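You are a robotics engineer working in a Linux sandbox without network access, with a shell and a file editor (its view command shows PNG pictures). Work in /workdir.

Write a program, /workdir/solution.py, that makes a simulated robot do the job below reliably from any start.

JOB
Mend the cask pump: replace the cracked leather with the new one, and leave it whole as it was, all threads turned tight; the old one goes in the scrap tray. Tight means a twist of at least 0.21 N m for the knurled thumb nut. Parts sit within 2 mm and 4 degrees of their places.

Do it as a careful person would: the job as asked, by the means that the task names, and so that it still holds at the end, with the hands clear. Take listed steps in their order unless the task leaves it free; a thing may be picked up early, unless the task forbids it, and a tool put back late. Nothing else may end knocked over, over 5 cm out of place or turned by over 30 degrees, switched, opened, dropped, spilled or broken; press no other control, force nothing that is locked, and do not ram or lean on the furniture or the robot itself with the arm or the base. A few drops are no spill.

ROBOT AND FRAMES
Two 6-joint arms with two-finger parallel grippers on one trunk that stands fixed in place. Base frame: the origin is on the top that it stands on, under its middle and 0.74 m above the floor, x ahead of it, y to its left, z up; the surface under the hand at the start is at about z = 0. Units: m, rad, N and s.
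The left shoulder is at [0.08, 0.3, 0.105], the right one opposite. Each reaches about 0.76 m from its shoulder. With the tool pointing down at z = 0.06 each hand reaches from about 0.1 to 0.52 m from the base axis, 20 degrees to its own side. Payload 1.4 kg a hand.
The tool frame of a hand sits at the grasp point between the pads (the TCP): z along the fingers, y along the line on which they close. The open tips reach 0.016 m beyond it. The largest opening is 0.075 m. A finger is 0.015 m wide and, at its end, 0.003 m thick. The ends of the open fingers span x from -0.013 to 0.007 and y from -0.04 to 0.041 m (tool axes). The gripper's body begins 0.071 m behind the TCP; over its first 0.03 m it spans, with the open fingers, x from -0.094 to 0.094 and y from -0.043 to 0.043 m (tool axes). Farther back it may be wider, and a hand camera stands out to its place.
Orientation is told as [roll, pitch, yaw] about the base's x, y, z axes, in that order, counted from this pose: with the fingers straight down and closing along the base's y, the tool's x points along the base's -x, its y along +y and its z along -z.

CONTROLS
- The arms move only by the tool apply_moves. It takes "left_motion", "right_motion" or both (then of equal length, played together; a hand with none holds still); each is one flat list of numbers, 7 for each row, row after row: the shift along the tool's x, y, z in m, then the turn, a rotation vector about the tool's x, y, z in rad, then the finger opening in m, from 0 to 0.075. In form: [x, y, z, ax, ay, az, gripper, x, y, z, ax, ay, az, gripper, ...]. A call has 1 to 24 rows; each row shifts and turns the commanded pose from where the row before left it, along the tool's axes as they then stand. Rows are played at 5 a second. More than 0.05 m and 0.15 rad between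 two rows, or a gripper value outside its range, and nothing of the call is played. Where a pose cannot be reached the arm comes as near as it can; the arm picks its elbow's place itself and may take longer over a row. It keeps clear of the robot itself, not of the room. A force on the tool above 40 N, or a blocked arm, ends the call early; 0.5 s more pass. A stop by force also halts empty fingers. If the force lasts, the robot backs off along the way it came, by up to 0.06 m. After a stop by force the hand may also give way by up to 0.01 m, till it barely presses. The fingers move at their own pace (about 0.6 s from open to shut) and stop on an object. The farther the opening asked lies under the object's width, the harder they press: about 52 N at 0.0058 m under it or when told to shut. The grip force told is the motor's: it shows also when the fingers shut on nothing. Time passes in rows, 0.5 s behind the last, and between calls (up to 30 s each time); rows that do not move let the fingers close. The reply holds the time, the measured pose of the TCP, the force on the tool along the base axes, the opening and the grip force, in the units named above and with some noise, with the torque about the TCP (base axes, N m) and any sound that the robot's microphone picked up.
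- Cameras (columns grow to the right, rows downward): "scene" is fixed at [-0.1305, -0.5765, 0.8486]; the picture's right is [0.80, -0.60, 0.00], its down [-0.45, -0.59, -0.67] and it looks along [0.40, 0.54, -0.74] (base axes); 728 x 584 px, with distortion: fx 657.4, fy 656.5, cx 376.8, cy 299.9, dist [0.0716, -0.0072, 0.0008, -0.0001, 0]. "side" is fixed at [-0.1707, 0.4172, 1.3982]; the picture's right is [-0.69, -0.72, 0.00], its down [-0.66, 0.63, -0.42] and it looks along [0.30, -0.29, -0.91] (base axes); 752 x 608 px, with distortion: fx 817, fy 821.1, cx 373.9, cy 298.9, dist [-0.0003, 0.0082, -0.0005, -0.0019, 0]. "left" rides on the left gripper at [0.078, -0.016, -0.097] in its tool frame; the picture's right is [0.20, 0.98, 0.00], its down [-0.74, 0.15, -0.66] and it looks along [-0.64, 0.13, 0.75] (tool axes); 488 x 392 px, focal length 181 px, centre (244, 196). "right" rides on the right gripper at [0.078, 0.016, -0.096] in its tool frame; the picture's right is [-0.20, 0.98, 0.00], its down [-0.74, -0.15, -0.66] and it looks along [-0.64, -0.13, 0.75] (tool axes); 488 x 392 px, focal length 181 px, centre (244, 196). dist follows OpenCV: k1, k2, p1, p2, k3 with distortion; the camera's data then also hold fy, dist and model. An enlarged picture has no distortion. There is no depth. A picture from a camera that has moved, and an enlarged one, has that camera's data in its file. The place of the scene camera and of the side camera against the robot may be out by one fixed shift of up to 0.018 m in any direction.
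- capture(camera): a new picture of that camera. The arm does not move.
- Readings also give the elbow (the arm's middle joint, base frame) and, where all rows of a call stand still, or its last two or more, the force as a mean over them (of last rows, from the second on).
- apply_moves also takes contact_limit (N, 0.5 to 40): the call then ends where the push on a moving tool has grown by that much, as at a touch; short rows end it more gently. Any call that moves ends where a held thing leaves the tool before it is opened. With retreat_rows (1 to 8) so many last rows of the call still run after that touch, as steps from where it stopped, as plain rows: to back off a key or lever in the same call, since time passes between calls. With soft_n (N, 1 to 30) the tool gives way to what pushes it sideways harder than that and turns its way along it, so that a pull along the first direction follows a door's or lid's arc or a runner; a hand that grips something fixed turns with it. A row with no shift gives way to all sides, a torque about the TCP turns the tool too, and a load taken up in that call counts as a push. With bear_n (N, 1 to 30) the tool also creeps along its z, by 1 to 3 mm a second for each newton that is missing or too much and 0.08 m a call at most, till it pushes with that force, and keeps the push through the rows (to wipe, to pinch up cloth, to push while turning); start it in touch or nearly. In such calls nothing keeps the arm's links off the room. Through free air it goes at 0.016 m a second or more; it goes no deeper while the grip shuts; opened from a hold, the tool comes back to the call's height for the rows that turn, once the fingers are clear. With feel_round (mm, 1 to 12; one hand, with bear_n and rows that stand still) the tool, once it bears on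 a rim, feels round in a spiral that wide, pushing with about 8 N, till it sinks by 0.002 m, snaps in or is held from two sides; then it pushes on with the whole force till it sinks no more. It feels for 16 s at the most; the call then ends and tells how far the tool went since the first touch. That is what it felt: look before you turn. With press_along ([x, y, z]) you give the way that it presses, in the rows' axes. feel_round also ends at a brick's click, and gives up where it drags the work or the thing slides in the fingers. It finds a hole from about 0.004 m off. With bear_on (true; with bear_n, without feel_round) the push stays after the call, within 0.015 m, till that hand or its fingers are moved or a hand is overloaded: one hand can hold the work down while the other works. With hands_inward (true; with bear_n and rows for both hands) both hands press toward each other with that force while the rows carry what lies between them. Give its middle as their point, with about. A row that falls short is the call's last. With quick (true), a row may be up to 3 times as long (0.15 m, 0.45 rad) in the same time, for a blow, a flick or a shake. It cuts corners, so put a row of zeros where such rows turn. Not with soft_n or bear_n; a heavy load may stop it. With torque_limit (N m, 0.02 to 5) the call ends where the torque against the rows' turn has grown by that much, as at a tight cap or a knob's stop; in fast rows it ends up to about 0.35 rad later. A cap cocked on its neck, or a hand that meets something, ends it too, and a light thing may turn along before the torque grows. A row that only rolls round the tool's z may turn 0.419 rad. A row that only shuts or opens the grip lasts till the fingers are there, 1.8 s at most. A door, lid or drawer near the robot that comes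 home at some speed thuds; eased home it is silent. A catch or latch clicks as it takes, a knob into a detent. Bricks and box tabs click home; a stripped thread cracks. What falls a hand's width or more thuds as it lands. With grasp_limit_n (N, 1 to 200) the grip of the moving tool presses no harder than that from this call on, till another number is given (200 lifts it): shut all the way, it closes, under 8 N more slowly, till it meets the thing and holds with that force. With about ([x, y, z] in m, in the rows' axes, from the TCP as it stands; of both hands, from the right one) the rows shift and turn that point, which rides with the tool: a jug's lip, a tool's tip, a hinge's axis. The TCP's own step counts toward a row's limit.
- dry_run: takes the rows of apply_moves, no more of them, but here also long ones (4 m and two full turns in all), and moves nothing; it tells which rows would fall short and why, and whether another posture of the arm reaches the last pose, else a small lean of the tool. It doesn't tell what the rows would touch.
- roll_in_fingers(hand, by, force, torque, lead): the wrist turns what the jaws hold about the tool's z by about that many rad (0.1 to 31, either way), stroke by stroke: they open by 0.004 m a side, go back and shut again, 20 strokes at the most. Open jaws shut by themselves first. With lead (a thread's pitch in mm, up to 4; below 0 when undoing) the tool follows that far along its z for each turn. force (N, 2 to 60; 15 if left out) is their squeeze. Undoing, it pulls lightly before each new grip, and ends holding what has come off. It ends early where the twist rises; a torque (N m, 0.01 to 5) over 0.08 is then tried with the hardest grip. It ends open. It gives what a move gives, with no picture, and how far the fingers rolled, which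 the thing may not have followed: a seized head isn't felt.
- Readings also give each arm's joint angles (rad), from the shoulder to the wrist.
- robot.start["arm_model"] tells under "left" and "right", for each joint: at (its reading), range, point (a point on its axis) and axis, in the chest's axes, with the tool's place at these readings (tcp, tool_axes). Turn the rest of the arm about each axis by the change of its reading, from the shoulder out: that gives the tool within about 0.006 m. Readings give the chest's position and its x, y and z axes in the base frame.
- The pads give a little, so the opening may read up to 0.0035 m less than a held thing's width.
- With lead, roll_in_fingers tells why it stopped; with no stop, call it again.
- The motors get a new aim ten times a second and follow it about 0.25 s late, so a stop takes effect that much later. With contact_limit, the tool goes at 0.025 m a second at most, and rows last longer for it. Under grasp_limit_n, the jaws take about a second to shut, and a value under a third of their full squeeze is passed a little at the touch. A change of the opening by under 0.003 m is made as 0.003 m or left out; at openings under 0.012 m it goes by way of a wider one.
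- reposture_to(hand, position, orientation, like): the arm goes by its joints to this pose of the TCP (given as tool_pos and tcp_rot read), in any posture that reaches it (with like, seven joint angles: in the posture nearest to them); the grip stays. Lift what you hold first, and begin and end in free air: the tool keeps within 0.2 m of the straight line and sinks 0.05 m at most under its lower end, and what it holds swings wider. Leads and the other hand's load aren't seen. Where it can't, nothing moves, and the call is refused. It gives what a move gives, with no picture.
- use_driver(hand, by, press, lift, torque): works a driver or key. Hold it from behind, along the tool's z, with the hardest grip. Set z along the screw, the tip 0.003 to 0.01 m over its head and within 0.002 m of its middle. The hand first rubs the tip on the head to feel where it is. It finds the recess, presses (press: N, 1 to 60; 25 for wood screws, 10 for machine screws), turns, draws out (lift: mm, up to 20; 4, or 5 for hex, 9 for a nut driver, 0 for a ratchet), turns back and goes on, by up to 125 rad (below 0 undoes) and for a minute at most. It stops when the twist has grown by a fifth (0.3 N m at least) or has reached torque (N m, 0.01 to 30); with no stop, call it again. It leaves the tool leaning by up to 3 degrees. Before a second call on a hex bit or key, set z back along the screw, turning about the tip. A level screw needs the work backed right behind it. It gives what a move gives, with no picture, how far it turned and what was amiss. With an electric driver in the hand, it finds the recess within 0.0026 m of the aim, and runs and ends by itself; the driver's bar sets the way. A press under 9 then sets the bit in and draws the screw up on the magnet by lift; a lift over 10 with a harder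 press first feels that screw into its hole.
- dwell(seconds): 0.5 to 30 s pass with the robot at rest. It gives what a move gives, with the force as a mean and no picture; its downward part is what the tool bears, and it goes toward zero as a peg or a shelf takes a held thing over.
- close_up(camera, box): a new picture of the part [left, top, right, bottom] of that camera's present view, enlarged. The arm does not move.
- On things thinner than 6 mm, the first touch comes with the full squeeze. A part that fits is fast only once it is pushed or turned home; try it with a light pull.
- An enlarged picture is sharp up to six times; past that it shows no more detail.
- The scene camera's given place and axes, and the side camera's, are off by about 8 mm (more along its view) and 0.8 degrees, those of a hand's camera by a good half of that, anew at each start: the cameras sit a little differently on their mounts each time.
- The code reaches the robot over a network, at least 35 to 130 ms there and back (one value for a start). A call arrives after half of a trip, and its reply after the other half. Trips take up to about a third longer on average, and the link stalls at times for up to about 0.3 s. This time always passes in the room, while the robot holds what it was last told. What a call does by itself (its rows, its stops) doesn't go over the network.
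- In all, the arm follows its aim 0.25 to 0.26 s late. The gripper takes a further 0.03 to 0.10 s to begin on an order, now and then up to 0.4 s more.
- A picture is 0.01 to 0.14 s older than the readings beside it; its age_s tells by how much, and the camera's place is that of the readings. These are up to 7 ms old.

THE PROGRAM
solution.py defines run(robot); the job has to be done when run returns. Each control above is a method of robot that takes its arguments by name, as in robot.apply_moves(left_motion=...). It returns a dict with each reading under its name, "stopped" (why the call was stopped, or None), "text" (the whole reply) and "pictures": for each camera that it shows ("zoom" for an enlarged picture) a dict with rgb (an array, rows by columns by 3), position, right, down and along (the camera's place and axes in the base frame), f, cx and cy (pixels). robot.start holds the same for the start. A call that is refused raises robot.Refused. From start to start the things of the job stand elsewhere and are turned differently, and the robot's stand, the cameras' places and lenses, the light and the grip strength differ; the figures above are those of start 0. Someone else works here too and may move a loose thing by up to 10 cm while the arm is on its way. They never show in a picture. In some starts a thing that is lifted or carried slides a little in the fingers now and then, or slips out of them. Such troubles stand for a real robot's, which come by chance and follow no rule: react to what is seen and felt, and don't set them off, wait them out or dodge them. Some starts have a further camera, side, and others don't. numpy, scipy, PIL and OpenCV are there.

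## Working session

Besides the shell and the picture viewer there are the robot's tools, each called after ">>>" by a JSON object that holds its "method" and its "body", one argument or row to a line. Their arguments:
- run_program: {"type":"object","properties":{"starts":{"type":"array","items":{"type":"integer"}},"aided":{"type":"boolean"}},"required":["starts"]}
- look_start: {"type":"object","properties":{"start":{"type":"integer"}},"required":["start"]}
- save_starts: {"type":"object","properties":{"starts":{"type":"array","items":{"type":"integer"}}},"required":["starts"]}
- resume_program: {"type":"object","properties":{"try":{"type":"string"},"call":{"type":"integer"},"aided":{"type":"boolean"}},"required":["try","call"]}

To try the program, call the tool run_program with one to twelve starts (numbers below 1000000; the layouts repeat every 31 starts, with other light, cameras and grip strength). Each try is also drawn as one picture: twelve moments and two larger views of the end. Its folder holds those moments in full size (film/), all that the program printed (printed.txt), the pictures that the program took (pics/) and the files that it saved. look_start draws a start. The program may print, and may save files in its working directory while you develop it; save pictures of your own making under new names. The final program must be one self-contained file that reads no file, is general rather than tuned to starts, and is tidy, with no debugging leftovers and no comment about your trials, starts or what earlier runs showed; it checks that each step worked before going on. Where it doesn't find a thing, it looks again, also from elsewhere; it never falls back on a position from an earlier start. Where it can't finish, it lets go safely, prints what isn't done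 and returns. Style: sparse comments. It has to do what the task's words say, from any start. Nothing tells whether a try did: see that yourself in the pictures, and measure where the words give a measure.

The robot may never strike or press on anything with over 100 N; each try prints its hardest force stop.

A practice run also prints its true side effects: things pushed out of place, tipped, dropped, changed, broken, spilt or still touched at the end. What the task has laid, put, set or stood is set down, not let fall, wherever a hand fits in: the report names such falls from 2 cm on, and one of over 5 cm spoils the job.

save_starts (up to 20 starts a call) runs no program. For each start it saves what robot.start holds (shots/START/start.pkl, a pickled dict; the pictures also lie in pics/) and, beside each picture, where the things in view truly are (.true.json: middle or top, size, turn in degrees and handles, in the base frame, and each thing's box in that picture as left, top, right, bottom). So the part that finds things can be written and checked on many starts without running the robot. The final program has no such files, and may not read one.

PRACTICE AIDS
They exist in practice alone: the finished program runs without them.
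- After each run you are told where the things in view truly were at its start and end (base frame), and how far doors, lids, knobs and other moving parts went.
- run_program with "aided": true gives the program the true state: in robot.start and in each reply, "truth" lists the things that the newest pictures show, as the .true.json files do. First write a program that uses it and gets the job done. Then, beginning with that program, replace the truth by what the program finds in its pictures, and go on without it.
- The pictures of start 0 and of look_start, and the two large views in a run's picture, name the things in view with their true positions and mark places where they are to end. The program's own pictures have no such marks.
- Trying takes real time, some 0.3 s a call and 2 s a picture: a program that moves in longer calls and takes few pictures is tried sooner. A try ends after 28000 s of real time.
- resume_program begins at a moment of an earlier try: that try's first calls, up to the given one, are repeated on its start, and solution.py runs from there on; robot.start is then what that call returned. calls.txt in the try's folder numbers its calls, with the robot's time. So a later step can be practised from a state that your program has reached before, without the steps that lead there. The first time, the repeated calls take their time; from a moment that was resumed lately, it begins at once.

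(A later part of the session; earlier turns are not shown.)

View /workdir/dev/m.png

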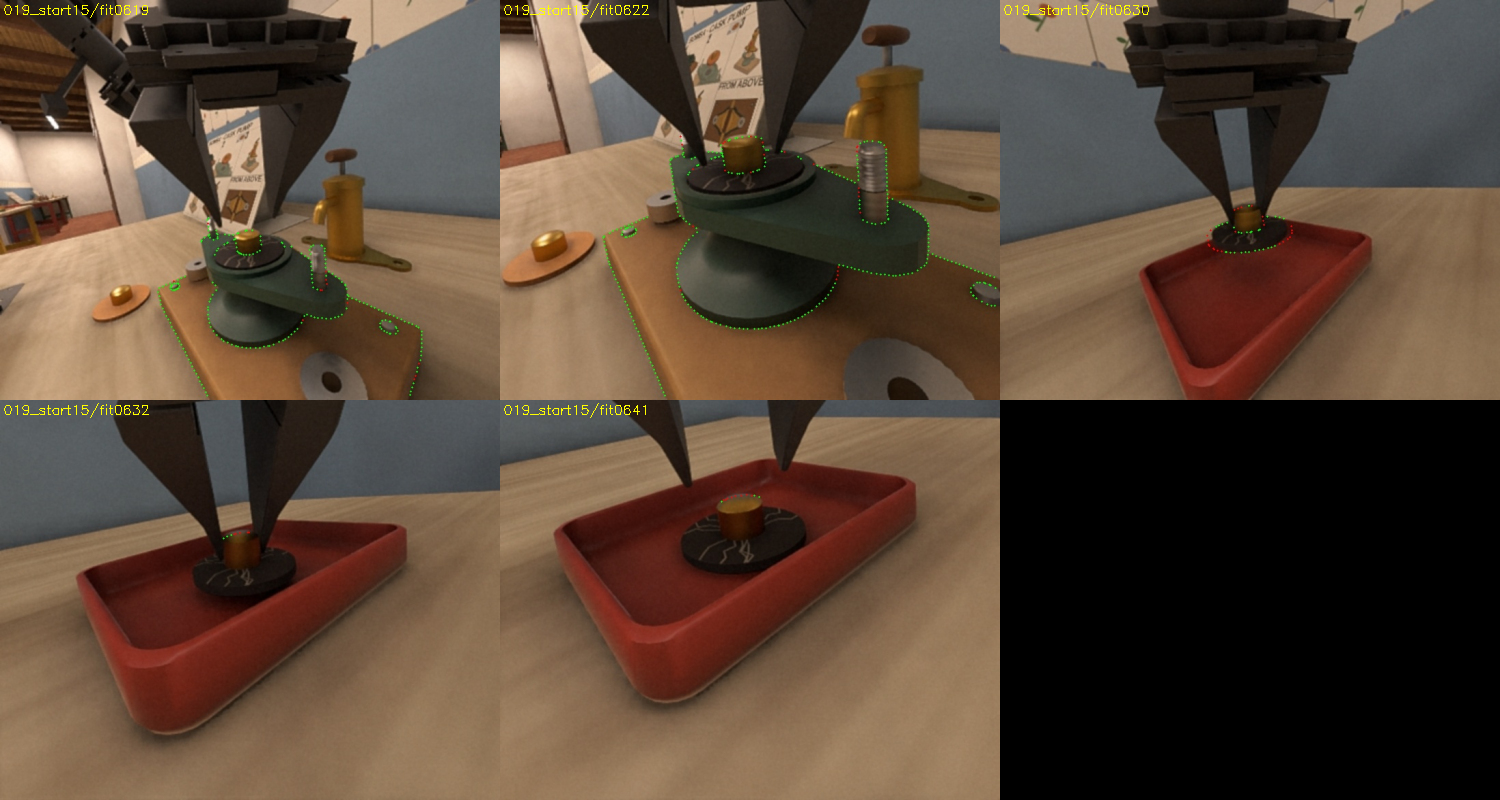

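```bash
cd /workdir && ls && wc -l src/*.py dev/*.py && cat src/a_geom.py src/b_vision.py
```

```text
dev
pics
runs
shots
solution.py
src
start0
   90 src/a_geom.py
  240 src/b_vision.py
   83 src/c_shapes.py
   67 src/d_kin.py
  171 src/e_arm.py
  164 src/f_world.py
  301 src/h_job.py
   72 dev/base0.py
   10 dev/build.py
   64 dev/harness.py
   25 dev/kin0.py
    6 dev/lib.py
   11 dev/mont.py
   16 dev/ov.py
  110 dev/pm.py
   12 dev/t1.py
   18 dev/t10.py
   21 dev/t11.py
   36 dev/t12.py
   18 dev/t2.py
   27 dev/t3.py
   12 dev/t4.py
   26 dev/t5.py
   12 dev/t6.py
   16 dev/t7.py
   41 dev/t8.py
   12 dev/t9.py
   24 dev/x0.py
   12 dev/x1.py
   24 dev/x2.py
   16 dev/x3.py
   28 dev/x4.py
   17 dev/x5.py
 1802 total
"""Mends the cask pump: nuts off, barrel off, leathers swapped, barrel on, nuts tight."""
from itertools import product

import cv2
import numpy as np
from scipy.linalg import block_diag
from scipy.spatial import ConvexHull
from scipy.spatial.distance import cdist
from scipy.spatial.transform import Rotation

MM = 0.001
DEG = np.pi / 180
UP = np.array([0.0, 0.0, 1.0])
DOWN = np.diag([-1.0, 1.0, -1.0])


class Trouble(Exception):
    """A step could not be done."""


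# ---------------------------------------------------------------- poses

def rot(v):
    return cv2.Rodrigues(np.array(v, float))[0]


def rotvec(R):
    v = np.array([R[2, 1] - R[1, 2], R[0, 2] - R[2, 0], R[1, 0] - R[0, 1]]) / 2
    s, c = norm(v), (R[0, 0] + R[1, 1] + R[2, 2] - 1) / 2
    if c < -0.9:
        return Rotation.from_matrix(R[:3, :3]).as_rotvec()
    return v if s < 1e-9 else v * np.arctan2(s, c) / s


def norm(v):
    return float(np.sqrt(np.dot(v, v)))


def pose(R=None, p=(0, 0, 0)):
    T = np.eye(4)
    if R is not None:
        T[:3, :3] = R[:3, :3]
    T[:3, 3] = p
    return T


def shift(x=0.0, y=0.0, z=0.0):
    return pose(p=(x, y, z))


def spin(angle):
    return pose(rot(UP * angle))


def nudge(x):
    return pose(rot(x[3:6]), x[:3])


def inv(T):
    return pose(T[:3, :3].T, -T[:3, :3].T @ T[:3, 3])


def apply(T, points):
    return np.asarray(points) @ T[:3, :3].T + T[:3, 3]


def gap(A, B):
    """Shift and turn from pose A to pose B, along the outer axes."""
    return np.concatenate([B[:3, 3] - A[:3, 3], rotvec(B[:3, :3] @ A[:3, :3].T)])


def moved(T, x):
    return pose(rot(x[3:6]) @ T[:3, :3], T[:3, 3] + x[:3])


def heading(v):
    return float(np.arctan2(v[1], v[0]))


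def wrap(angle):
    return (angle + np.pi) % (2 * np.pi) - np.pi


def lean(T):
    return float(np.arccos(np.clip(T[2, 2], -1, 1)))


def spread(*sigmas):
    return np.diag(np.square(np.hstack(sigmas), dtype=float))


# ---------------------------------------------------------------- fitting shapes to pictures

COLOURS = {
    "table": (185, 158, 120), "board": (160, 103, 52), "green": (45, 56, 42), "brass": (170, 116, 28),
    "steel": (145, 130, 115), "leather": (200, 122, 58), "cracked": (62, 44, 40), "hand": (58, 52, 48),
    "handle": (105, 62, 35), "tray": (160, 50, 35), "hole": (40, 34, 28), "paper": (215, 198, 175),
}
LOOKS = list(COLOURS)


def tint(rgb):
    """Brightness and two hues, as logarithms, so that differences don't depend on the light."""
    r, g, b = np.moveaxis(np.log(np.asarray(rgb, np.float32) + 14), -1, 0)
    return np.stack([0.12 * r + 0.2 * g + 0.03 * b, 1.6 * (r - g), g - b], -1)


TINTS = tint(list(COLOURS.values()))
ANY_BORDER = 0.3


class Solid:
    """A convex piece of one colour; `traced` tells whether its outline is exact enough to fit."""

    def __init__(self, points, look, traced=True):
        self.points = np.asarray(points, float) * MM
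        self.look, self.traced = LOOKS.index(look), traced
        hull = ConvexHull(self.points)
        _, first, face = np.unique(np.round(hull.equations, 5) + 0.0, axis=0,
                                   return_index=True, return_inverse=True)
        self.planes, face = hull.equations[first], face.ravel()
        edges = np.vstack([np.c_[np.delete(hull.simplices, k, 1), face, face[hull.neighbors[:, k]]]
                           for k in range(3)])
        self.edges = edges[edges[:, 2] < edges[:, 3]]
        self.middle = (self.points.min(0) + self.points.max(0)) / 2
        self.radius = np.linalg.norm(self.points - self.middle, axis=1).max()

    def hit(self, eye, rays):
        far = np.full(len(rays), np.inf)
        to = self.middle - eye
        near = np.flatnonzero(to @ to - (rays @ to) ** 2 < self.radius ** 2)
        if len(near):
            slope = rays[near] @ self.planes[:, :3].T + 1e-12
            t = -(self.planes[:, :3] @ eye + self.planes[:, 3]) / slope
            enter, leave = np.where(slope < 0, t, -1).max(1), np.where(slope > 0, t, 99).min(1)
            far[near] = np.where((enter < leave) & (enter > 0), enter, np.inf)
        return far

    def rim(self, eye):
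        facing = self.planes[:, :3] @ eye + self.planes[:, 3] > 0
        return self.edges[facing[self.edges[:, 2]] != facing[self.edges[:, 3]], :2]


class Picture:
    def __init__(self, data):
        self.rgb, self.f = np.asarray(data["rgb"]), float(data["f"])
        self.centre = np.array([data["cx"], data["cy"]], float) - 0.5
        if data.get("dist") is not None:
            lens = np.array([[self.f, 0, self.centre[0]], [0, data["fy"], self.centre[1]], [0, 0, 1]])
            plain = lens.copy()
            plain[1, 1] = self.f
            self.rgb = cv2.undistort(self.rgb, lens, np.array(data["dist"], float), None, plain)
        axes = Rotation.from_matrix(np.c_[data["right"], data["down"], data["along"]]).as_matrix()
        self.told = pose(axes, data["position"])
        self.size = np.array(self.rgb.shape[1::-1])
        self.smooth = cv2.GaussianBlur(self.rgb.astype(np.float32), (0, 0), 0.7)
        self.tints = tint(self.smooth)

    def project(self, X):
        return X[..., :2] / np.maximum(X[..., 2:], 0.005) * self.f + self.centre

    def rays(self, uv):
        d = np.c_[(uv - self.centre) / self.f, np.ones(len(uv))]
        return d / np.linalg.norm(d, axis=1, keepdims=True)

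    def shows(self, uv, margin=3):
        return ((uv > margin) & (uv < self.size - 1 - margin)).all(-1)


def sample(image, uv):
    return cv2.remap(image, uv.astype(np.float32), None, cv2.INTER_LINEAR, borderMode=cv2.BORDER_REPLICATE)


def cast(scene, rays):
    """Distance and colour of what each ray meets first. A scene lists (solids, pose in the camera)."""
    far, look = np.full(len(rays), np.inf), np.zeros(len(rays), int)
    for solids, T in scene:
        eye, local = inv(T)[:3, 3], rays @ T[:3, :3]
        for solid in solids:
            t = solid.hit(eye, local)
            look[t < far] = solid.look
            far = np.minimum(far, t)
    return far, look


class Outline:
    """Points on the visible borders between colours of a scene's first `count` things."""

    def __init__(self, picture, scene, count, spacing=4.0):
        parts = [np.zeros((0, 12))]
        for k, (solids, T) in enumerate(scene[:count]):
            eye = inv(T)[:3, 3]
            for j, solid in enumerate(solids):
                if solid.traced:
                    points = self.trace(picture, solid, T, eye, spacing)
                    parts.append(np.c_[points, np.tile([k, j, solid.look], (len(points), 1)), np.zeros(len(points))])
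        rows = np.vstack(parts)
        X, normal = rows[:, :3], rows[:, 3:5]
        uv, own = picture.project(X), rows[:, 10].astype(int)
        probes = np.vstack([uv + d * normal for d in (-2, -0.3, 0.3, 2)])
        far, look = (a.reshape(4, -1) for a in cast(scene, picture.rays(probes)))
        distance = np.linalg.norm(X, axis=1)
        slack = distance / picture.f * 1.5
        keep = (look[0] == own) & (look[1] == own) & (look[2] != own) & (look[3] == look[2])
        keep &= (far[2] > distance - slack) & (far[1] > distance - 0.01)
        self.rows = rows[keep]
        self.picture, self.X, self.uv, self.normal = picture, X[keep], uv[keep], normal[keep]
        self.thing, self.solid = rows[keep, 8].astype(int), rows[keep, 9].astype(int)
        self.inner, self.outer = own[keep], look[2][keep]
        step = TINTS[self.outer] - TINTS[self.inner]
        self.step = step / np.square(step).sum(1, keepdims=True)
        self.shiny = (self.inner == LOOKS.index("steel")) | (self.outer == LOOKS.index("steel"))

    @staticmethod
    def trace(picture, solid, T, eye, spacing):
        V = apply(T, solid.points)
        ends = solid.rim(eye)
        ends = ends[(V[ends, 2] > 0.01).all(1)]
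        uv = picture.project(V)
        along = uv[ends[:, 1]] - uv[ends[:, 0]]
        length = np.linalg.norm(along, axis=1) + 1e-9
        total = np.cumsum(length)
        if not len(total):
            return np.zeros((0, 8))
        at = np.arange(spacing / 2, min(total[-1], 20000), min(spacing, max(total[-1] / 16, 1)))
        e = np.searchsorted(total, at)
        t = 1 - (total[e] - at) / length[e]
        A, B = V[ends[e, 0]], V[ends[e, 1]]
        t = t * A[:, 2] / (t * A[:, 2] + (1 - t) * B[:, 2])
        X = A + t[:, None] * (B - A)
        plane = np.cross(A, B)
        normal = -plane[:, :2] * np.sign(plane @ V.mean(0))[:, None]
        normal /= np.linalg.norm(normal, axis=1, keepdims=True) + 1e-15
        return np.c_[X, normal, ends[e], t][picture.shows(picture.project(X))]

    def flow(self, twists):
        """How the points move in the picture with each unknown; twists: thing x unknown x 6."""
        w = twists[self.thing]
        dX = w[..., :3] + np.cross(w[..., 3:], self.X[:, None])
        X = self.X[:, None]
        return self.picture.f * (dX[..., :2] - X[..., :2] / X[..., 2:] * dX[..., 2:]) / X[..., 2:]

    def measure(self, reach):
        """Offset along each normal to the best matching border, and how well it matches."""
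        if not len(self.uv):
            return np.zeros(0), np.zeros(0)
        k = np.arange(-reach - 3, reach + 3.1, 0.5)
        line = self.uv[:, None] + k[:, None] * self.normal[:, None]
        side = self.normal[:, None, ::-1] * [1, -1]
        rgb = sum(sample(self.picture.smooth, line + s * side) for s in (-1.2, 0, 1.2)) / 3
        tints = tint(rgb)
        change = tints[:, 8:] - tints[:, :-8]
        match = np.where(self.shiny[:, None], np.linalg.norm(change, axis=2) / ANY_BORDER - 0.1,
                         np.einsum("nkc,nc->nk", change, self.step))
        sharp = np.linalg.norm(rgb[:, 2:] - rgb[:, :-2], axis=2)
        before, here, after, k = sharp[:, 2:-4], sharp[:, 3:-3], sharp[:, 4:-2], k[4:-4]
        score = np.clip(match, 0, 0.8) + 0.1 * np.clip(match, 0, 2)
        score *= (here >= before) & (here >= after)
        best = (score * np.exp(-0.5 * (k / (reach + 1)) ** 2)).argmax(1)
        at = np.arange(len(best)), best
        fine = 0.25 * (after - before)[at] / np.maximum((2 * here - before - after)[at], 1e-6)
        return k[best] + np.clip(fine, -0.5, 0.5), np.clip((score[at] - 0.1) / 0.4, 0, 1)


def twists_of(build, x, count):
    here = [T for _, T in build(x)[:count]]
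    out = np.zeros((count, len(x), 6))
    for i, dx in enumerate(np.eye(len(x)) * 1e-5):
        for k, (_, T) in enumerate(build(x + dx)[:count]):
            out[k, i] = gap(np.eye(4), T @ inv(here[k])) / 1e-5
    return out


def search(picture, build, prior, count):
    """Rough fit: draws guesses from the prior and narrows in on those whose outline lies on borders."""
    rng = np.random.default_rng(0)
    x = np.zeros(len(prior))
    line = Outline(picture, build(x), count)
    if len(line.uv) < 12:
        return x
    some = rng.permutation(len(line.uv))[:200]
    flow = line.flow(twists_of(build, x, count))[some]
    normal, step = line.normal[some].astype(np.float32), line.step[some].astype(np.float32)
    root = np.linalg.cholesky(prior)
    flow = np.einsum("nic,ij->njc", flow, root)
    gram = np.einsum("nic,njc->ij", flow, flow) / len(some)
    flow = flow.transpose(1, 0, 2).reshape(len(x), -1)
    guesses = rng.normal(size=(2000, len(x))) * 1.2
    blur = np.clip(np.sqrt(np.trace(gram)) / 6, 1.2, 6)
    for _ in range(5):
        soft = cv2.GaussianBlur(picture.tints, (0, 0), blur)
        uv = line.uv[some] + (guesses @ flow).reshape(len(guesses), -1, 2)
        change = sum(sample(cv2.Sobel(soft, -1, 1 - a, a, scale=blur * 2.5 / 8), uv) * normal[:, a, None] for a in (0, 1))
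        match = np.where(line.shiny[some], np.sqrt(np.einsum("gnc,gnc->gn", change, change)) / ANY_BORDER,
                         np.einsum("gnc,nc->gn", change, step))
        score = np.clip(match, -0.1, 0.6).mean(1) - 0.001 * np.square(guesses).sum(1)
        best = guesses[np.argsort(-score)[:30]]
        jitter = np.linalg.cholesky(np.linalg.inv(gram / blur ** 2 + 3 * np.eye(len(x))))
        guesses = np.vstack([best, np.repeat(best, 20, 0) + rng.normal(size=(600, len(x))) @ jitter.T * 0.7])
        blur = max(blur * 0.7, 1.0)
    return root @ best[0]


class Fit:
    """Finds x so that the scene build(x) lies on the picture; x is near 0 with covariance `prior`."""

    def __init__(self, picture, build, prior, count=1, rough=True):
        x = search(picture, build, prior, count) if rough else np.zeros(len(prior))
        firm = np.linalg.inv(prior)
        for reach in (7, 4, 2.5, 2):
            self.scene = build(x)
            line = Outline(picture, self.scene, count)
            offset, good = line.measure(reach)
            J = np.einsum("nic,nc->ni", line.flow(twists_of(build, x, count)), line.normal)
            dx = np.zeros(len(x))
            for scale in np.geomspace(reach / 2, max(reach / 6, 0.5), 6):
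                weight = good / (1 + ((offset - J @ dx) / scale) ** 2) / (2.0 + scale) ** 2
                self.information = J.T @ (J * weight[:, None])
                dx = np.linalg.solve(self.information + firm, J.T @ (weight * offset) - firm @ x)
            x = x + dx
        self.x, self.line, self.miss = x, line, offset - J @ dx
        self.cov = np.linalg.inv(self.information + firm)
        self.hits = (good > 0.2) & (np.abs(self.miss) < 1.3)
        self.scene = build(x)

    def quality(self, thing=0, least=20):
        """The share of a thing's outline that was found."""
        own = self.line.thing == thing
        return self.hits[own].sum() / max(own.sum(), least)
```

```bash
cd /workdir && cat src/c_shapes.py src/d_kin.py src/e_arm.py
```

```text
# ---------------------------------------------------------------- shapes, in mm

def lathe(rings, x=0, y=0, n=32):
    a = np.arange(n) * 2 * np.pi / n
    return np.vstack([np.c_[x + r * np.cos(a), y + r * np.sin(a), np.full(n, z)] for r, z in rings])


def lying(rings, z):
    return lathe(rings, n=16)[:, ::-1] + [0, 0, z]


SIGNS = (1, -1)
CORNERS = list(product(SIGNS, SIGNS))
BOARD_TOP, STUD_Y, STUD_TOP, SEAT_Z, FLANGE_Z, NUT_Z = 24 * MM, 64 * MM, 94 * MM, 70 * MM, 75 * MM, 80 * MM

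BOARD_EDGE = [(0.3, 0), (1.5, 0.4), (2.6, 1.5), (3, 3), (3, 21), (2.6, 22.5), (1.5, 23.6), (0.3, 24)]
BASE = [
    Solid(np.vstack([lathe(BOARD_EDGE, 57 * i, 97 * j, 12) for i, j in CORNERS]), "board"),
    *(Solid(lathe([(4.9, 24), (3.9, 26.3)], 45 * i, 85 * j, 16), "steel") for i, j in CORNERS),
    Solid(lathe([(41.9, 24), (41.9, 29)], n=48), "green"),
    Solid(lathe([(39, 29), (22, 39)]), "green", False),
    Solid(lathe([(22, 30), (22, 61)]), "green", False),
    Solid(np.vstack([lathe([(14, 61), (14, 70)], 0, 64 * j, 16) for j in SIGNS]
                    + [list(product((-35.6, 35.6), (-7.5, 7.5), (61, 70)))]), "green"),
    Solid(lathe([(34, 70), (34, 73.5)]), "green", False),
    Solid(lying([(8, 20), (8, 60)], 45), "brass", False),
    *(Solid(lathe([(3.9, 70), (3.9, 93), (3, 94)], 0, 64 * j, 16), "steel") for j in SIGNS),
]
BARREL = [
    Solid(lathe([(34, 0), (34, 5)], n=48), "brass"),
    *(Solid(lathe([(13, 0), (13, 5)], 0, 64 * j), "brass") for j in SIGNS),
    *(Solid([(i * x, j * y, z) for i in SIGNS for x, y in ((27.4, 15), (11.3, 56)) for z in (0, 5)], "brass")
      for j in SIGNS),
    Solid(lathe([(23.9, 5), (23.9, 100)]), "brass"),
    Solid(lathe([(27, 100), (27, 110), (12, 115)]), "brass"),
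    Solid(lathe([(3.5, 115), (3.5, 140)], n=12), "steel", False),
    Solid(lying([(7.6, -30.6), (9, -10), (9, 10), (7.6, 30.6)], 143.1), "handle"),
    Solid(lying([(6.9, -20), (6.9, -46)], 84), "brass"),
    Solid(np.vstack([lying([(6.9, -46), (6, -56)], 84), lathe([(6.9, 72)], -62.5, 0, 12)]), "brass", False),
    Solid(lathe([(6.9, 62), (6.9, 72)], -62.5, 0, 16), "brass"),
]
NUT = [
    Solid(lathe([(13.9, 5), (13.9, 17)]), "steel"),
    Solid(lathe([(9.4, 0), (9.4, 5)]), "steel"),
    Solid(lathe([(4.2, 16.9), (4.2, 17.05)], n=16), "hole"),
]
LEATHERS = {look: [Solid(lathe([(29, 0), (29, 5)], n=48), look),
                   Solid(lathe([(10.5, 5), (10.5, 17.8), (7.3, 18.9), (2.6, 19.5)]), "brass")]
            for look in ("leather", "cracked")}
TRAY = [Solid(np.vstack([lathe([(8, 0), (11, 3), (11.7, 22)], 43 * i, 58 * j, 16) for i, j in CORNERS]), "tray")]
TRAY_FLOOR = 4 * MM
TRAY_WALLS = [Solid(list(product(x, y, (0, 22))), "tray") for s in SIGNS
              for x, y in (((50 * s, 55 * s), (-70, 70)), ((-55, 55), (65 * s, 70 * s)))]
LEAFLET = [Solid([(x, 210 * j, z) for j in SIGNS for x, z in ((-96, 0), (-94, 0), (39, 265), (41, 265))], "paper"),
           Solid([(x, 210 * j, z) for j in SIGNS for x, z in ((-90, 0), (96, 0), (96, 2))], "paper", False),
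           Solid([(x, 130 * j, z) for j in SIGNS for x, z in ((-90, 0), (96, 0), (20, 215))], "paper", False)]
MAST = [Solid(lathe([(58, 0), (58, 45), (40, 90)], n=12), "hand", False),
        Solid(np.vstack([lathe([(28, 60)], n=8), lathe([(28, 700)], -260, 0, 8)]), "hand", False)]

# A finger from its tip up: z, x of its back edge, y of its inner and of its outer face.
FINGER = [(13.7, -5.5, -0.4, 2.85), (11.6, -7.4, -0.3, 3.2), (-13, -31, 1.0, 7.64), (-49.5, -61.6, 2.9, 23),
          (-62, -94, 3.6, 24)]
FINGER_FRONT = 5.7
FINGERS = {s: [Solid([(x, s * y, z) for z, back, inner, outer in FINGER[a:b]
                      for x in (FINGER_FRONT, back) for y in (inner, outer)], "hand", a < 3)
               for a, b in ((0, 3), (2, 4), (3, 5))] for s in SIGNS}
PALM = [Solid(list(product((-94, 6), (-44, 44), (-58, -90))), "hand", False),
        Solid(lathe([(30, -90), (30, -190)], -44, 0, 12), "hand", False)]



def beads(*points, step=7):
    """Balls (x, y, z, radius) in m along a line through points given in mm."""
    return np.vstack([np.linspace(a, b, int(norm(np.subtract(a, b)[:3]) / step) + 2)
                      for a, b in zip(points, points[1:])]) * MM


FINGER_BALLS = np.vstack([beads(*[(x if x else back + 1, (inner, outer)[k], z - 1, 2 + (13.7 - z) / 25)
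                                  for z, back, inner, outer in FINGER])
                          for x in (FINGER_FRONT - 1, None) for k in (0, 1)])
PALM_BALLS = np.vstack([beads(*[(x, y, -78, 16) for x, y in ((-8, 32), (-82, 32), (-82, -32), (-8, -32), (-8, 32))], step=12),
                        beads((-44, 0, -105, 38), (-44, 0, -180, 38), (-105, 0, -166, 42), step=25)])

# ---------------------------------------------------------------- the arm's geometry

LOW = np.array([-2.583, -1.535, 0.035, -1.535, 0.035, -2.059])
HIGH = np.array([3.019, 2.059, 3.054, 1.535, 3.106, 2.059])
SHOULDER = np.array([0.02, 0.105])
UPPER_ARM, FOREARM, FOREARM_RISE, WRIST = 0.264, np.hypot(0.245, 0.06), np.arctan2(0.06, 0.245), 0.074
WRIST_IN_TOOL = np.array([-0.044, 0.0, -0.1663])
LEVEL_TOOL = np.array([[0.0, 0, 1], [0, 1, 0], [-1, 0, 0]])


class Chain:
    """One arm's kinematics in the base frame; side is 1 for the left arm and -1 for the right."""

    def __init__(self, side, foot):
        self.side, self.foot = side, np.array([foot[0], foot[1], 0.0])

    def frames(self, q):
        """The tool's pose, a point on each joint and each joint's axis."""
        s = self.side
        out = np.array([np.cos(q[0]), -s * np.sin(q[0]), 0])
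        across = np.array([-out[1], out[0], 0])
        fore, pitch = q[1] + q[2] - np.pi / 2 - FOREARM_RISE, q[1] + q[2] + q[3] - np.pi / 2
        shoulder = self.foot + SHOULDER[0] * out + SHOULDER[1] * UP
        elbow = shoulder + UPPER_ARM * (np.sin(q[1]) * out + np.cos(q[1]) * UP)
        bend = elbow + FOREARM * (np.cos(fore) * out - np.sin(fore) * UP)
        ahead, top = np.cos(pitch) * out - np.sin(pitch) * UP, np.sin(pitch) * out + np.cos(pitch) * UP
        wrist = bend + WRIST * ahead
        R = np.array([ahead, across, top]).T @ rot([0, 0, s * (q[4] - np.pi / 2)]) @ rot([-s * q[5], 0, 0]) @ LEVEL_TOOL
        points = np.array([self.foot, shoulder, elbow, bend, wrist, wrist])
        axes = np.array([-s * UP, across, across, across, s * top, -s * R[:, 2]])
        return pose(R, wrist - R @ WRIST_IN_TOOL), points, axes

    def forward(self, q):
        return self.frames(q)[0]

    def jacobian(self, q):
        T, points, axes = self.frames(q)
        return np.vstack([np.cross(axes, T[:3, 3] - points).T, axes.T])

    def weights(self, q, payload):
        """The torques of the arm's own weight and of a payload (N) on the joints."""
        T, P, axes = self.frames(q)
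        centres = np.array([(P[1] + P[2]) / 2, (P[2] + P[3]) / 2, P[4], apply(T, [-0.035, 0, -0.09]), T[:3, 3]])
        levers = np.einsum("mjc,jc->mj", np.cross(UP, centres[:, None] - P), axes)
        levers *= np.arange(6) <= np.array([[1], [2], [4], [5], [5]])
        return np.array([14.4, 9.6, 8.5, 6.9]) @ levers[:4], payload * levers[4]

    def inverse(self, T):
        s = self.side
        wrist = apply(T, WRIST_IN_TOOL) - self.foot
        azimuth = heading(wrist)
        R = rot(-UP * azimuth) @ T[:3, :3] @ LEVEL_TOOL.T
        pitch = np.arctan2(-R[2, 0], R[0, 0])
        x, z = np.array([norm(wrist[:2]) - WRIST * np.cos(pitch), wrist[2] + WRIST * np.sin(pitch)]) - SHOULDER
        fold = (x * x + z * z - UPPER_ARM ** 2 - FOREARM ** 2) / (2 * UPPER_ARM * FOREARM)
        fold = np.arccos(np.clip(fold, -1, 1))
        raised = np.arctan2(x, z) - np.arctan2(FOREARM * np.sin(fold), UPPER_ARM + FOREARM * np.cos(fold))
        elbow = fold + FOREARM_RISE
        return np.array([-s * azimuth, raised, elbow, pitch + np.pi / 2 - raised - elbow,
                         np.pi / 2 + s * np.arcsin(np.clip(R[1, 0], -1, 1)), s * np.arctan2(R[1, 2], R[1, 1])])


def joint_room(q):
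    """How far the joints are from their ends and the elbow from straight."""
    return min((q - LOW).min(), (HIGH - q).min(), (q[2] - FOREARM_RISE - 0.2) / 3, (1.3 - abs(q[4] - np.pi / 2)))


# ---------------------------------------------------------------- one arm with its camera

OPEN = 0.075
FRICTION = np.array([8, 5, 6, 12, 11.5, 13.5]) * 1e-3
FRICTION_BY_LOAD = np.array([2.4, 2.4, 2.4, 7, 7, 7]) * 1e-3
SAG = np.array([0, 3, -5.5, -3, 0, 0]) * 1e-3
GIVE = np.array([12.5, 12.5, 12.5, 40, 100, 100]) * 1e-3
LEVERS = np.array([0.3, 0.3, 0.3, 0.24, 0.17, 0.08])
MOUNT_DOUBT = spread(0.0025, 0.0025, 0.0055, [0.005] * 3)
LOCAL_DOUBT = spread([0.0006] * 3, [0.003] * 3)


class Arm:
    """Poses are true ones in the pump's frame; `error` holds what pictures have told about the readings:
    a shift and turn of the foot, joint offsets, and a last small part that only holds near the newest picture."""

    def __init__(self, robot, name):
        self.robot, self.name = robot, name
        self.side = 1 if name == "left" else -1
        self.chain = Chain(self.side, robot.start["arm_model"][name]["point"][0])
        self.read(robot.start)
        self.aim, self.grip = self.q.copy(), OPEN
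        self.payload = 0.0
        self.mount = inv(self.chain.forward(self.q)) @ Picture(robot.start["pictures"][name]).told
        self.wide = Picture(robot.start["pictures"][name])
        self.origin = np.eye(4)
        self.error = np.zeros(18)
        self.doubt = block_diag(spread([0.014] * 3, 0.004, 0.004, 0.015, 0.006, 0.009, 0.006, [0.04] * 3), LOCAL_DOUBT)
        self.seen_at = self.q.copy()

    def read(self, reply):
        n = self.name
        told = pose(Rotation.from_euler("xyz", reply[n + "_tcp_rot"]).as_matrix() @ DOWN, reply[n + "_tool_pos"])
        self.reply, self.q = reply, self.chain.inverse(told)
        self.width, self.squeeze = reply[n + "_grip_width"], reply[n + "_finger_force"]
        self.force, self.torque = np.array(reply[n + "_wrist_force"]), np.array(reply[n + "_torque"])

    def stand(self, error):
        return self.origin @ shift(*self.chain.foot) @ nudge(error[:6]) @ shift(*-self.chain.foot)

    def backlash(self, lag):
        return np.array([-0.0035 * np.tanh(3 * lag[0] / FRICTION[0]), 0, 0, 0, 0, 0])

    def joints(self, error=None):
        error = self.error if error is None else error
        return self.q + self.backlash(self.aim - self.q) + error[6:12]

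    def tool(self, error=None, joints=None):
        error = self.error if error is None else error
        joints = self.joints(error) if joints is None else joints
        return self.stand(error) @ self.chain.forward(joints) @ nudge(error[12:])

    def solve(self, T):
        return self.chain.inverse(inv(self.stand(self.error)) @ T @ inv(nudge(self.error[12:])))

    def balls(self, joints=None, width=None):
        """Balls (x, y, z, radius) that cover the hand, and others that cover the arm."""
        joints = self.joints() if joints is None else joints
        half = (self.width if width is None else width) / 2
        stalk = beads((-16, -4 * self.side, -122, 10), (88, -18 * self.side, -108, 20), step=20)
        hand = np.vstack([PALM_BALLS, stalk, *((FINGER_BALLS + [0, half, 0, 0]) * [1, s, 1, 1] for s in SIGNS)])
        hand[:, :3] = apply(self.tool(joints=joints), hand[:, :3])
        P = apply(self.stand(self.error), self.chain.frames(joints)[1])
        links = np.vstack([np.linspace(P[1], P[2], 7), np.linspace(P[2], P[3], 7)])
        return hand, np.c_[links, np.full(len(links), 0.05)]

    def hand_scene(self, mount=None):
        T = inv(self.mount if mount is None else mount)
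        return [(FINGERS[s], T @ shift(0, s * self.width / 2)) for s in SIGNS] + [(PALM, T)]

    def picture(self, points=None):
        """A new picture; with points, one enlarged to hold them."""
        if points is None:
            return Picture(self.robot.capture(camera=self.name)["pictures"][self.name])
        return enlarged(self.robot, self.name, self.wide, apply(inv(self.tool() @ self.mount), points))

    def find_mount(self):
        """Finds how the camera sits from the fingers in its picture."""
        picture = self.picture(apply(self.tool(), [(0, -0.06, 0.03), (0, 0.06, 0.03), (0, 0.065, -0.05), (0, -0.065, -0.05)]))
        fit = Fit(picture, lambda x: self.hand_scene(self.mount @ nudge(x)), MOUNT_DOUBT, 2)
        found = min(fit.quality(0), fit.quality(1)) > 0.6
        if found:
            self.mount = self.mount @ nudge(fit.x)
        return found

    def take_command(self):
        """Sets the commanded pose to the one that is read, so that it is known."""
        T = self.chain.forward(self.q)
        self.aim = self.q.copy()
        self.read(self.robot.reposture_to(hand=self.name, position=T[:3, 3].tolist(),
                                          orientation=Rotation.from_matrix(T[:3, :3] @ DOWN).as_euler("xyz").tolist(),
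                                          like=np.insert(self.q, 2, 0).tolist()))

    def send(self, aims, **options):
        """Plays motor aims, one a row."""
        rows = []
        for aim in aims:
            aim = np.clip(aim, LOW + 0.005, HIGH - 0.005)
            for n in range(2, 99):
                poses = [self.chain.forward(q) for q in np.linspace(self.aim, aim, n)]
                steps = [gap(np.eye(4), inv(A) @ B) for A, B in zip(poses, poses[1:])]
                if all(norm(step[:3]) < 0.04 and norm(step[3:]) < 0.145 for step in steps):
                    break
            rows += [[*step, self.grip] for step in steps]
            self.aim = aim
        for first in range(0, len(rows), 24):
            options[self.name + "_motion"] = np.ravel(rows[first:first + 24]).tolist()
            self.read(self.robot.apply_moves(**options))
            if self.reply["stopped"] or "out of reach" in self.reply["text"]:
                log("STOP", self.name, self.reply["stopped"], [l for l in self.reply["text"].split("\n") if "out of reach" in l])
                self.take_command()
                return False
        return True

    def drag(self, q):
        """How far friction holds each joint back, and how far weight pulls it off its aim."""
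        own, load = self.chain.weights(q, self.payload)
        return FRICTION + FRICTION_BY_LOAD * np.abs(own + load), SAG - GIVE * load

    def follow(self, path, rest=1, **options):
        """Moves through true joint angles, aiming ahead of each joint by what holds it back."""
        aims, last = [], self.joints()
        friction, sag = self.drag(self.q)
        way = np.clip((self.aim - self.q - sag) / friction, -1, 1)
        for joints in path:
            way = np.clip(way + (joints - last) * LEVERS / 0.0003, -1, 1)
            friction, sag = self.drag(joints)
            aims.append(joints - self.error[6:12] - self.backlash(way * friction) + way * friction + sag)
            last = joints
        return self.send(aims + aims[-1:] * rest, **options)

    def line(self, T, pace=0.02, start=None):
        start = self.tool() if start is None else start
        step = gap(start, T)
        n = int(max(norm(step[:3]) / pace, norm(step[3:]) / min(0.12, pace * 10))) + 1
        return [self.solve(moved(start, step * (i + 1) / n)) for i in range(n)]

    def move(self, T, pace=0.02, **options):
        return self.follow(self.line(T, pace), **options)

    def settle(self, T, within=0.001, tries=6, point=np.eye(4)):
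        """Corrects the aim until the tool stands at T, judged at a point that rides with it."""
        for _ in range(tries):
            miss = gap(self.tool() @ point, T @ point)
            if norm(miss[:3]) < within and norm(miss[3:]) < 20 * within:
                break
            friction, sag = self.drag(self.q)
            need, lag = self.solve(T) - self.joints(), self.aim - self.q - sag
            ahead = np.sign(need) * np.clip(lag * np.sign(need), 0.7 * friction, 1.7 * friction)
            aim = np.where(np.abs(need) * LEVERS > within / 4, self.q + need + ahead + sag, self.aim)
            self.send([aim, aim])
        return norm(gap(self.tool() @ point, T @ point)[:3])

    def set_grip(self, width, **options):
        self.grip = width
        self.send([self.aim], **options)


def enlarged(robot, camera, wide, X):
    uv = wide.project(X)
    middle, half = (uv.max(0) + uv.min(0)) / 2, np.clip((np.ptp(uv, axis=0) / wide.size).max(), 1 / 6, 1) * wide.size / 2
    middle = np.clip(middle, half, wide.size - half)
    box = np.round(np.r_[middle - half, middle + half]).astype(int).tolist()
    return Picture(robot.close_up(camera=camera, box=box)["pictures"]["zoom"])


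def aimed(point, azimuth, tilt):
    """The tool at a point, leaning from straight down toward an azimuth."""
    return pose(rot(UP * azimuth) @ rot([0, -tilt, 0]) @ DOWN, point)
```

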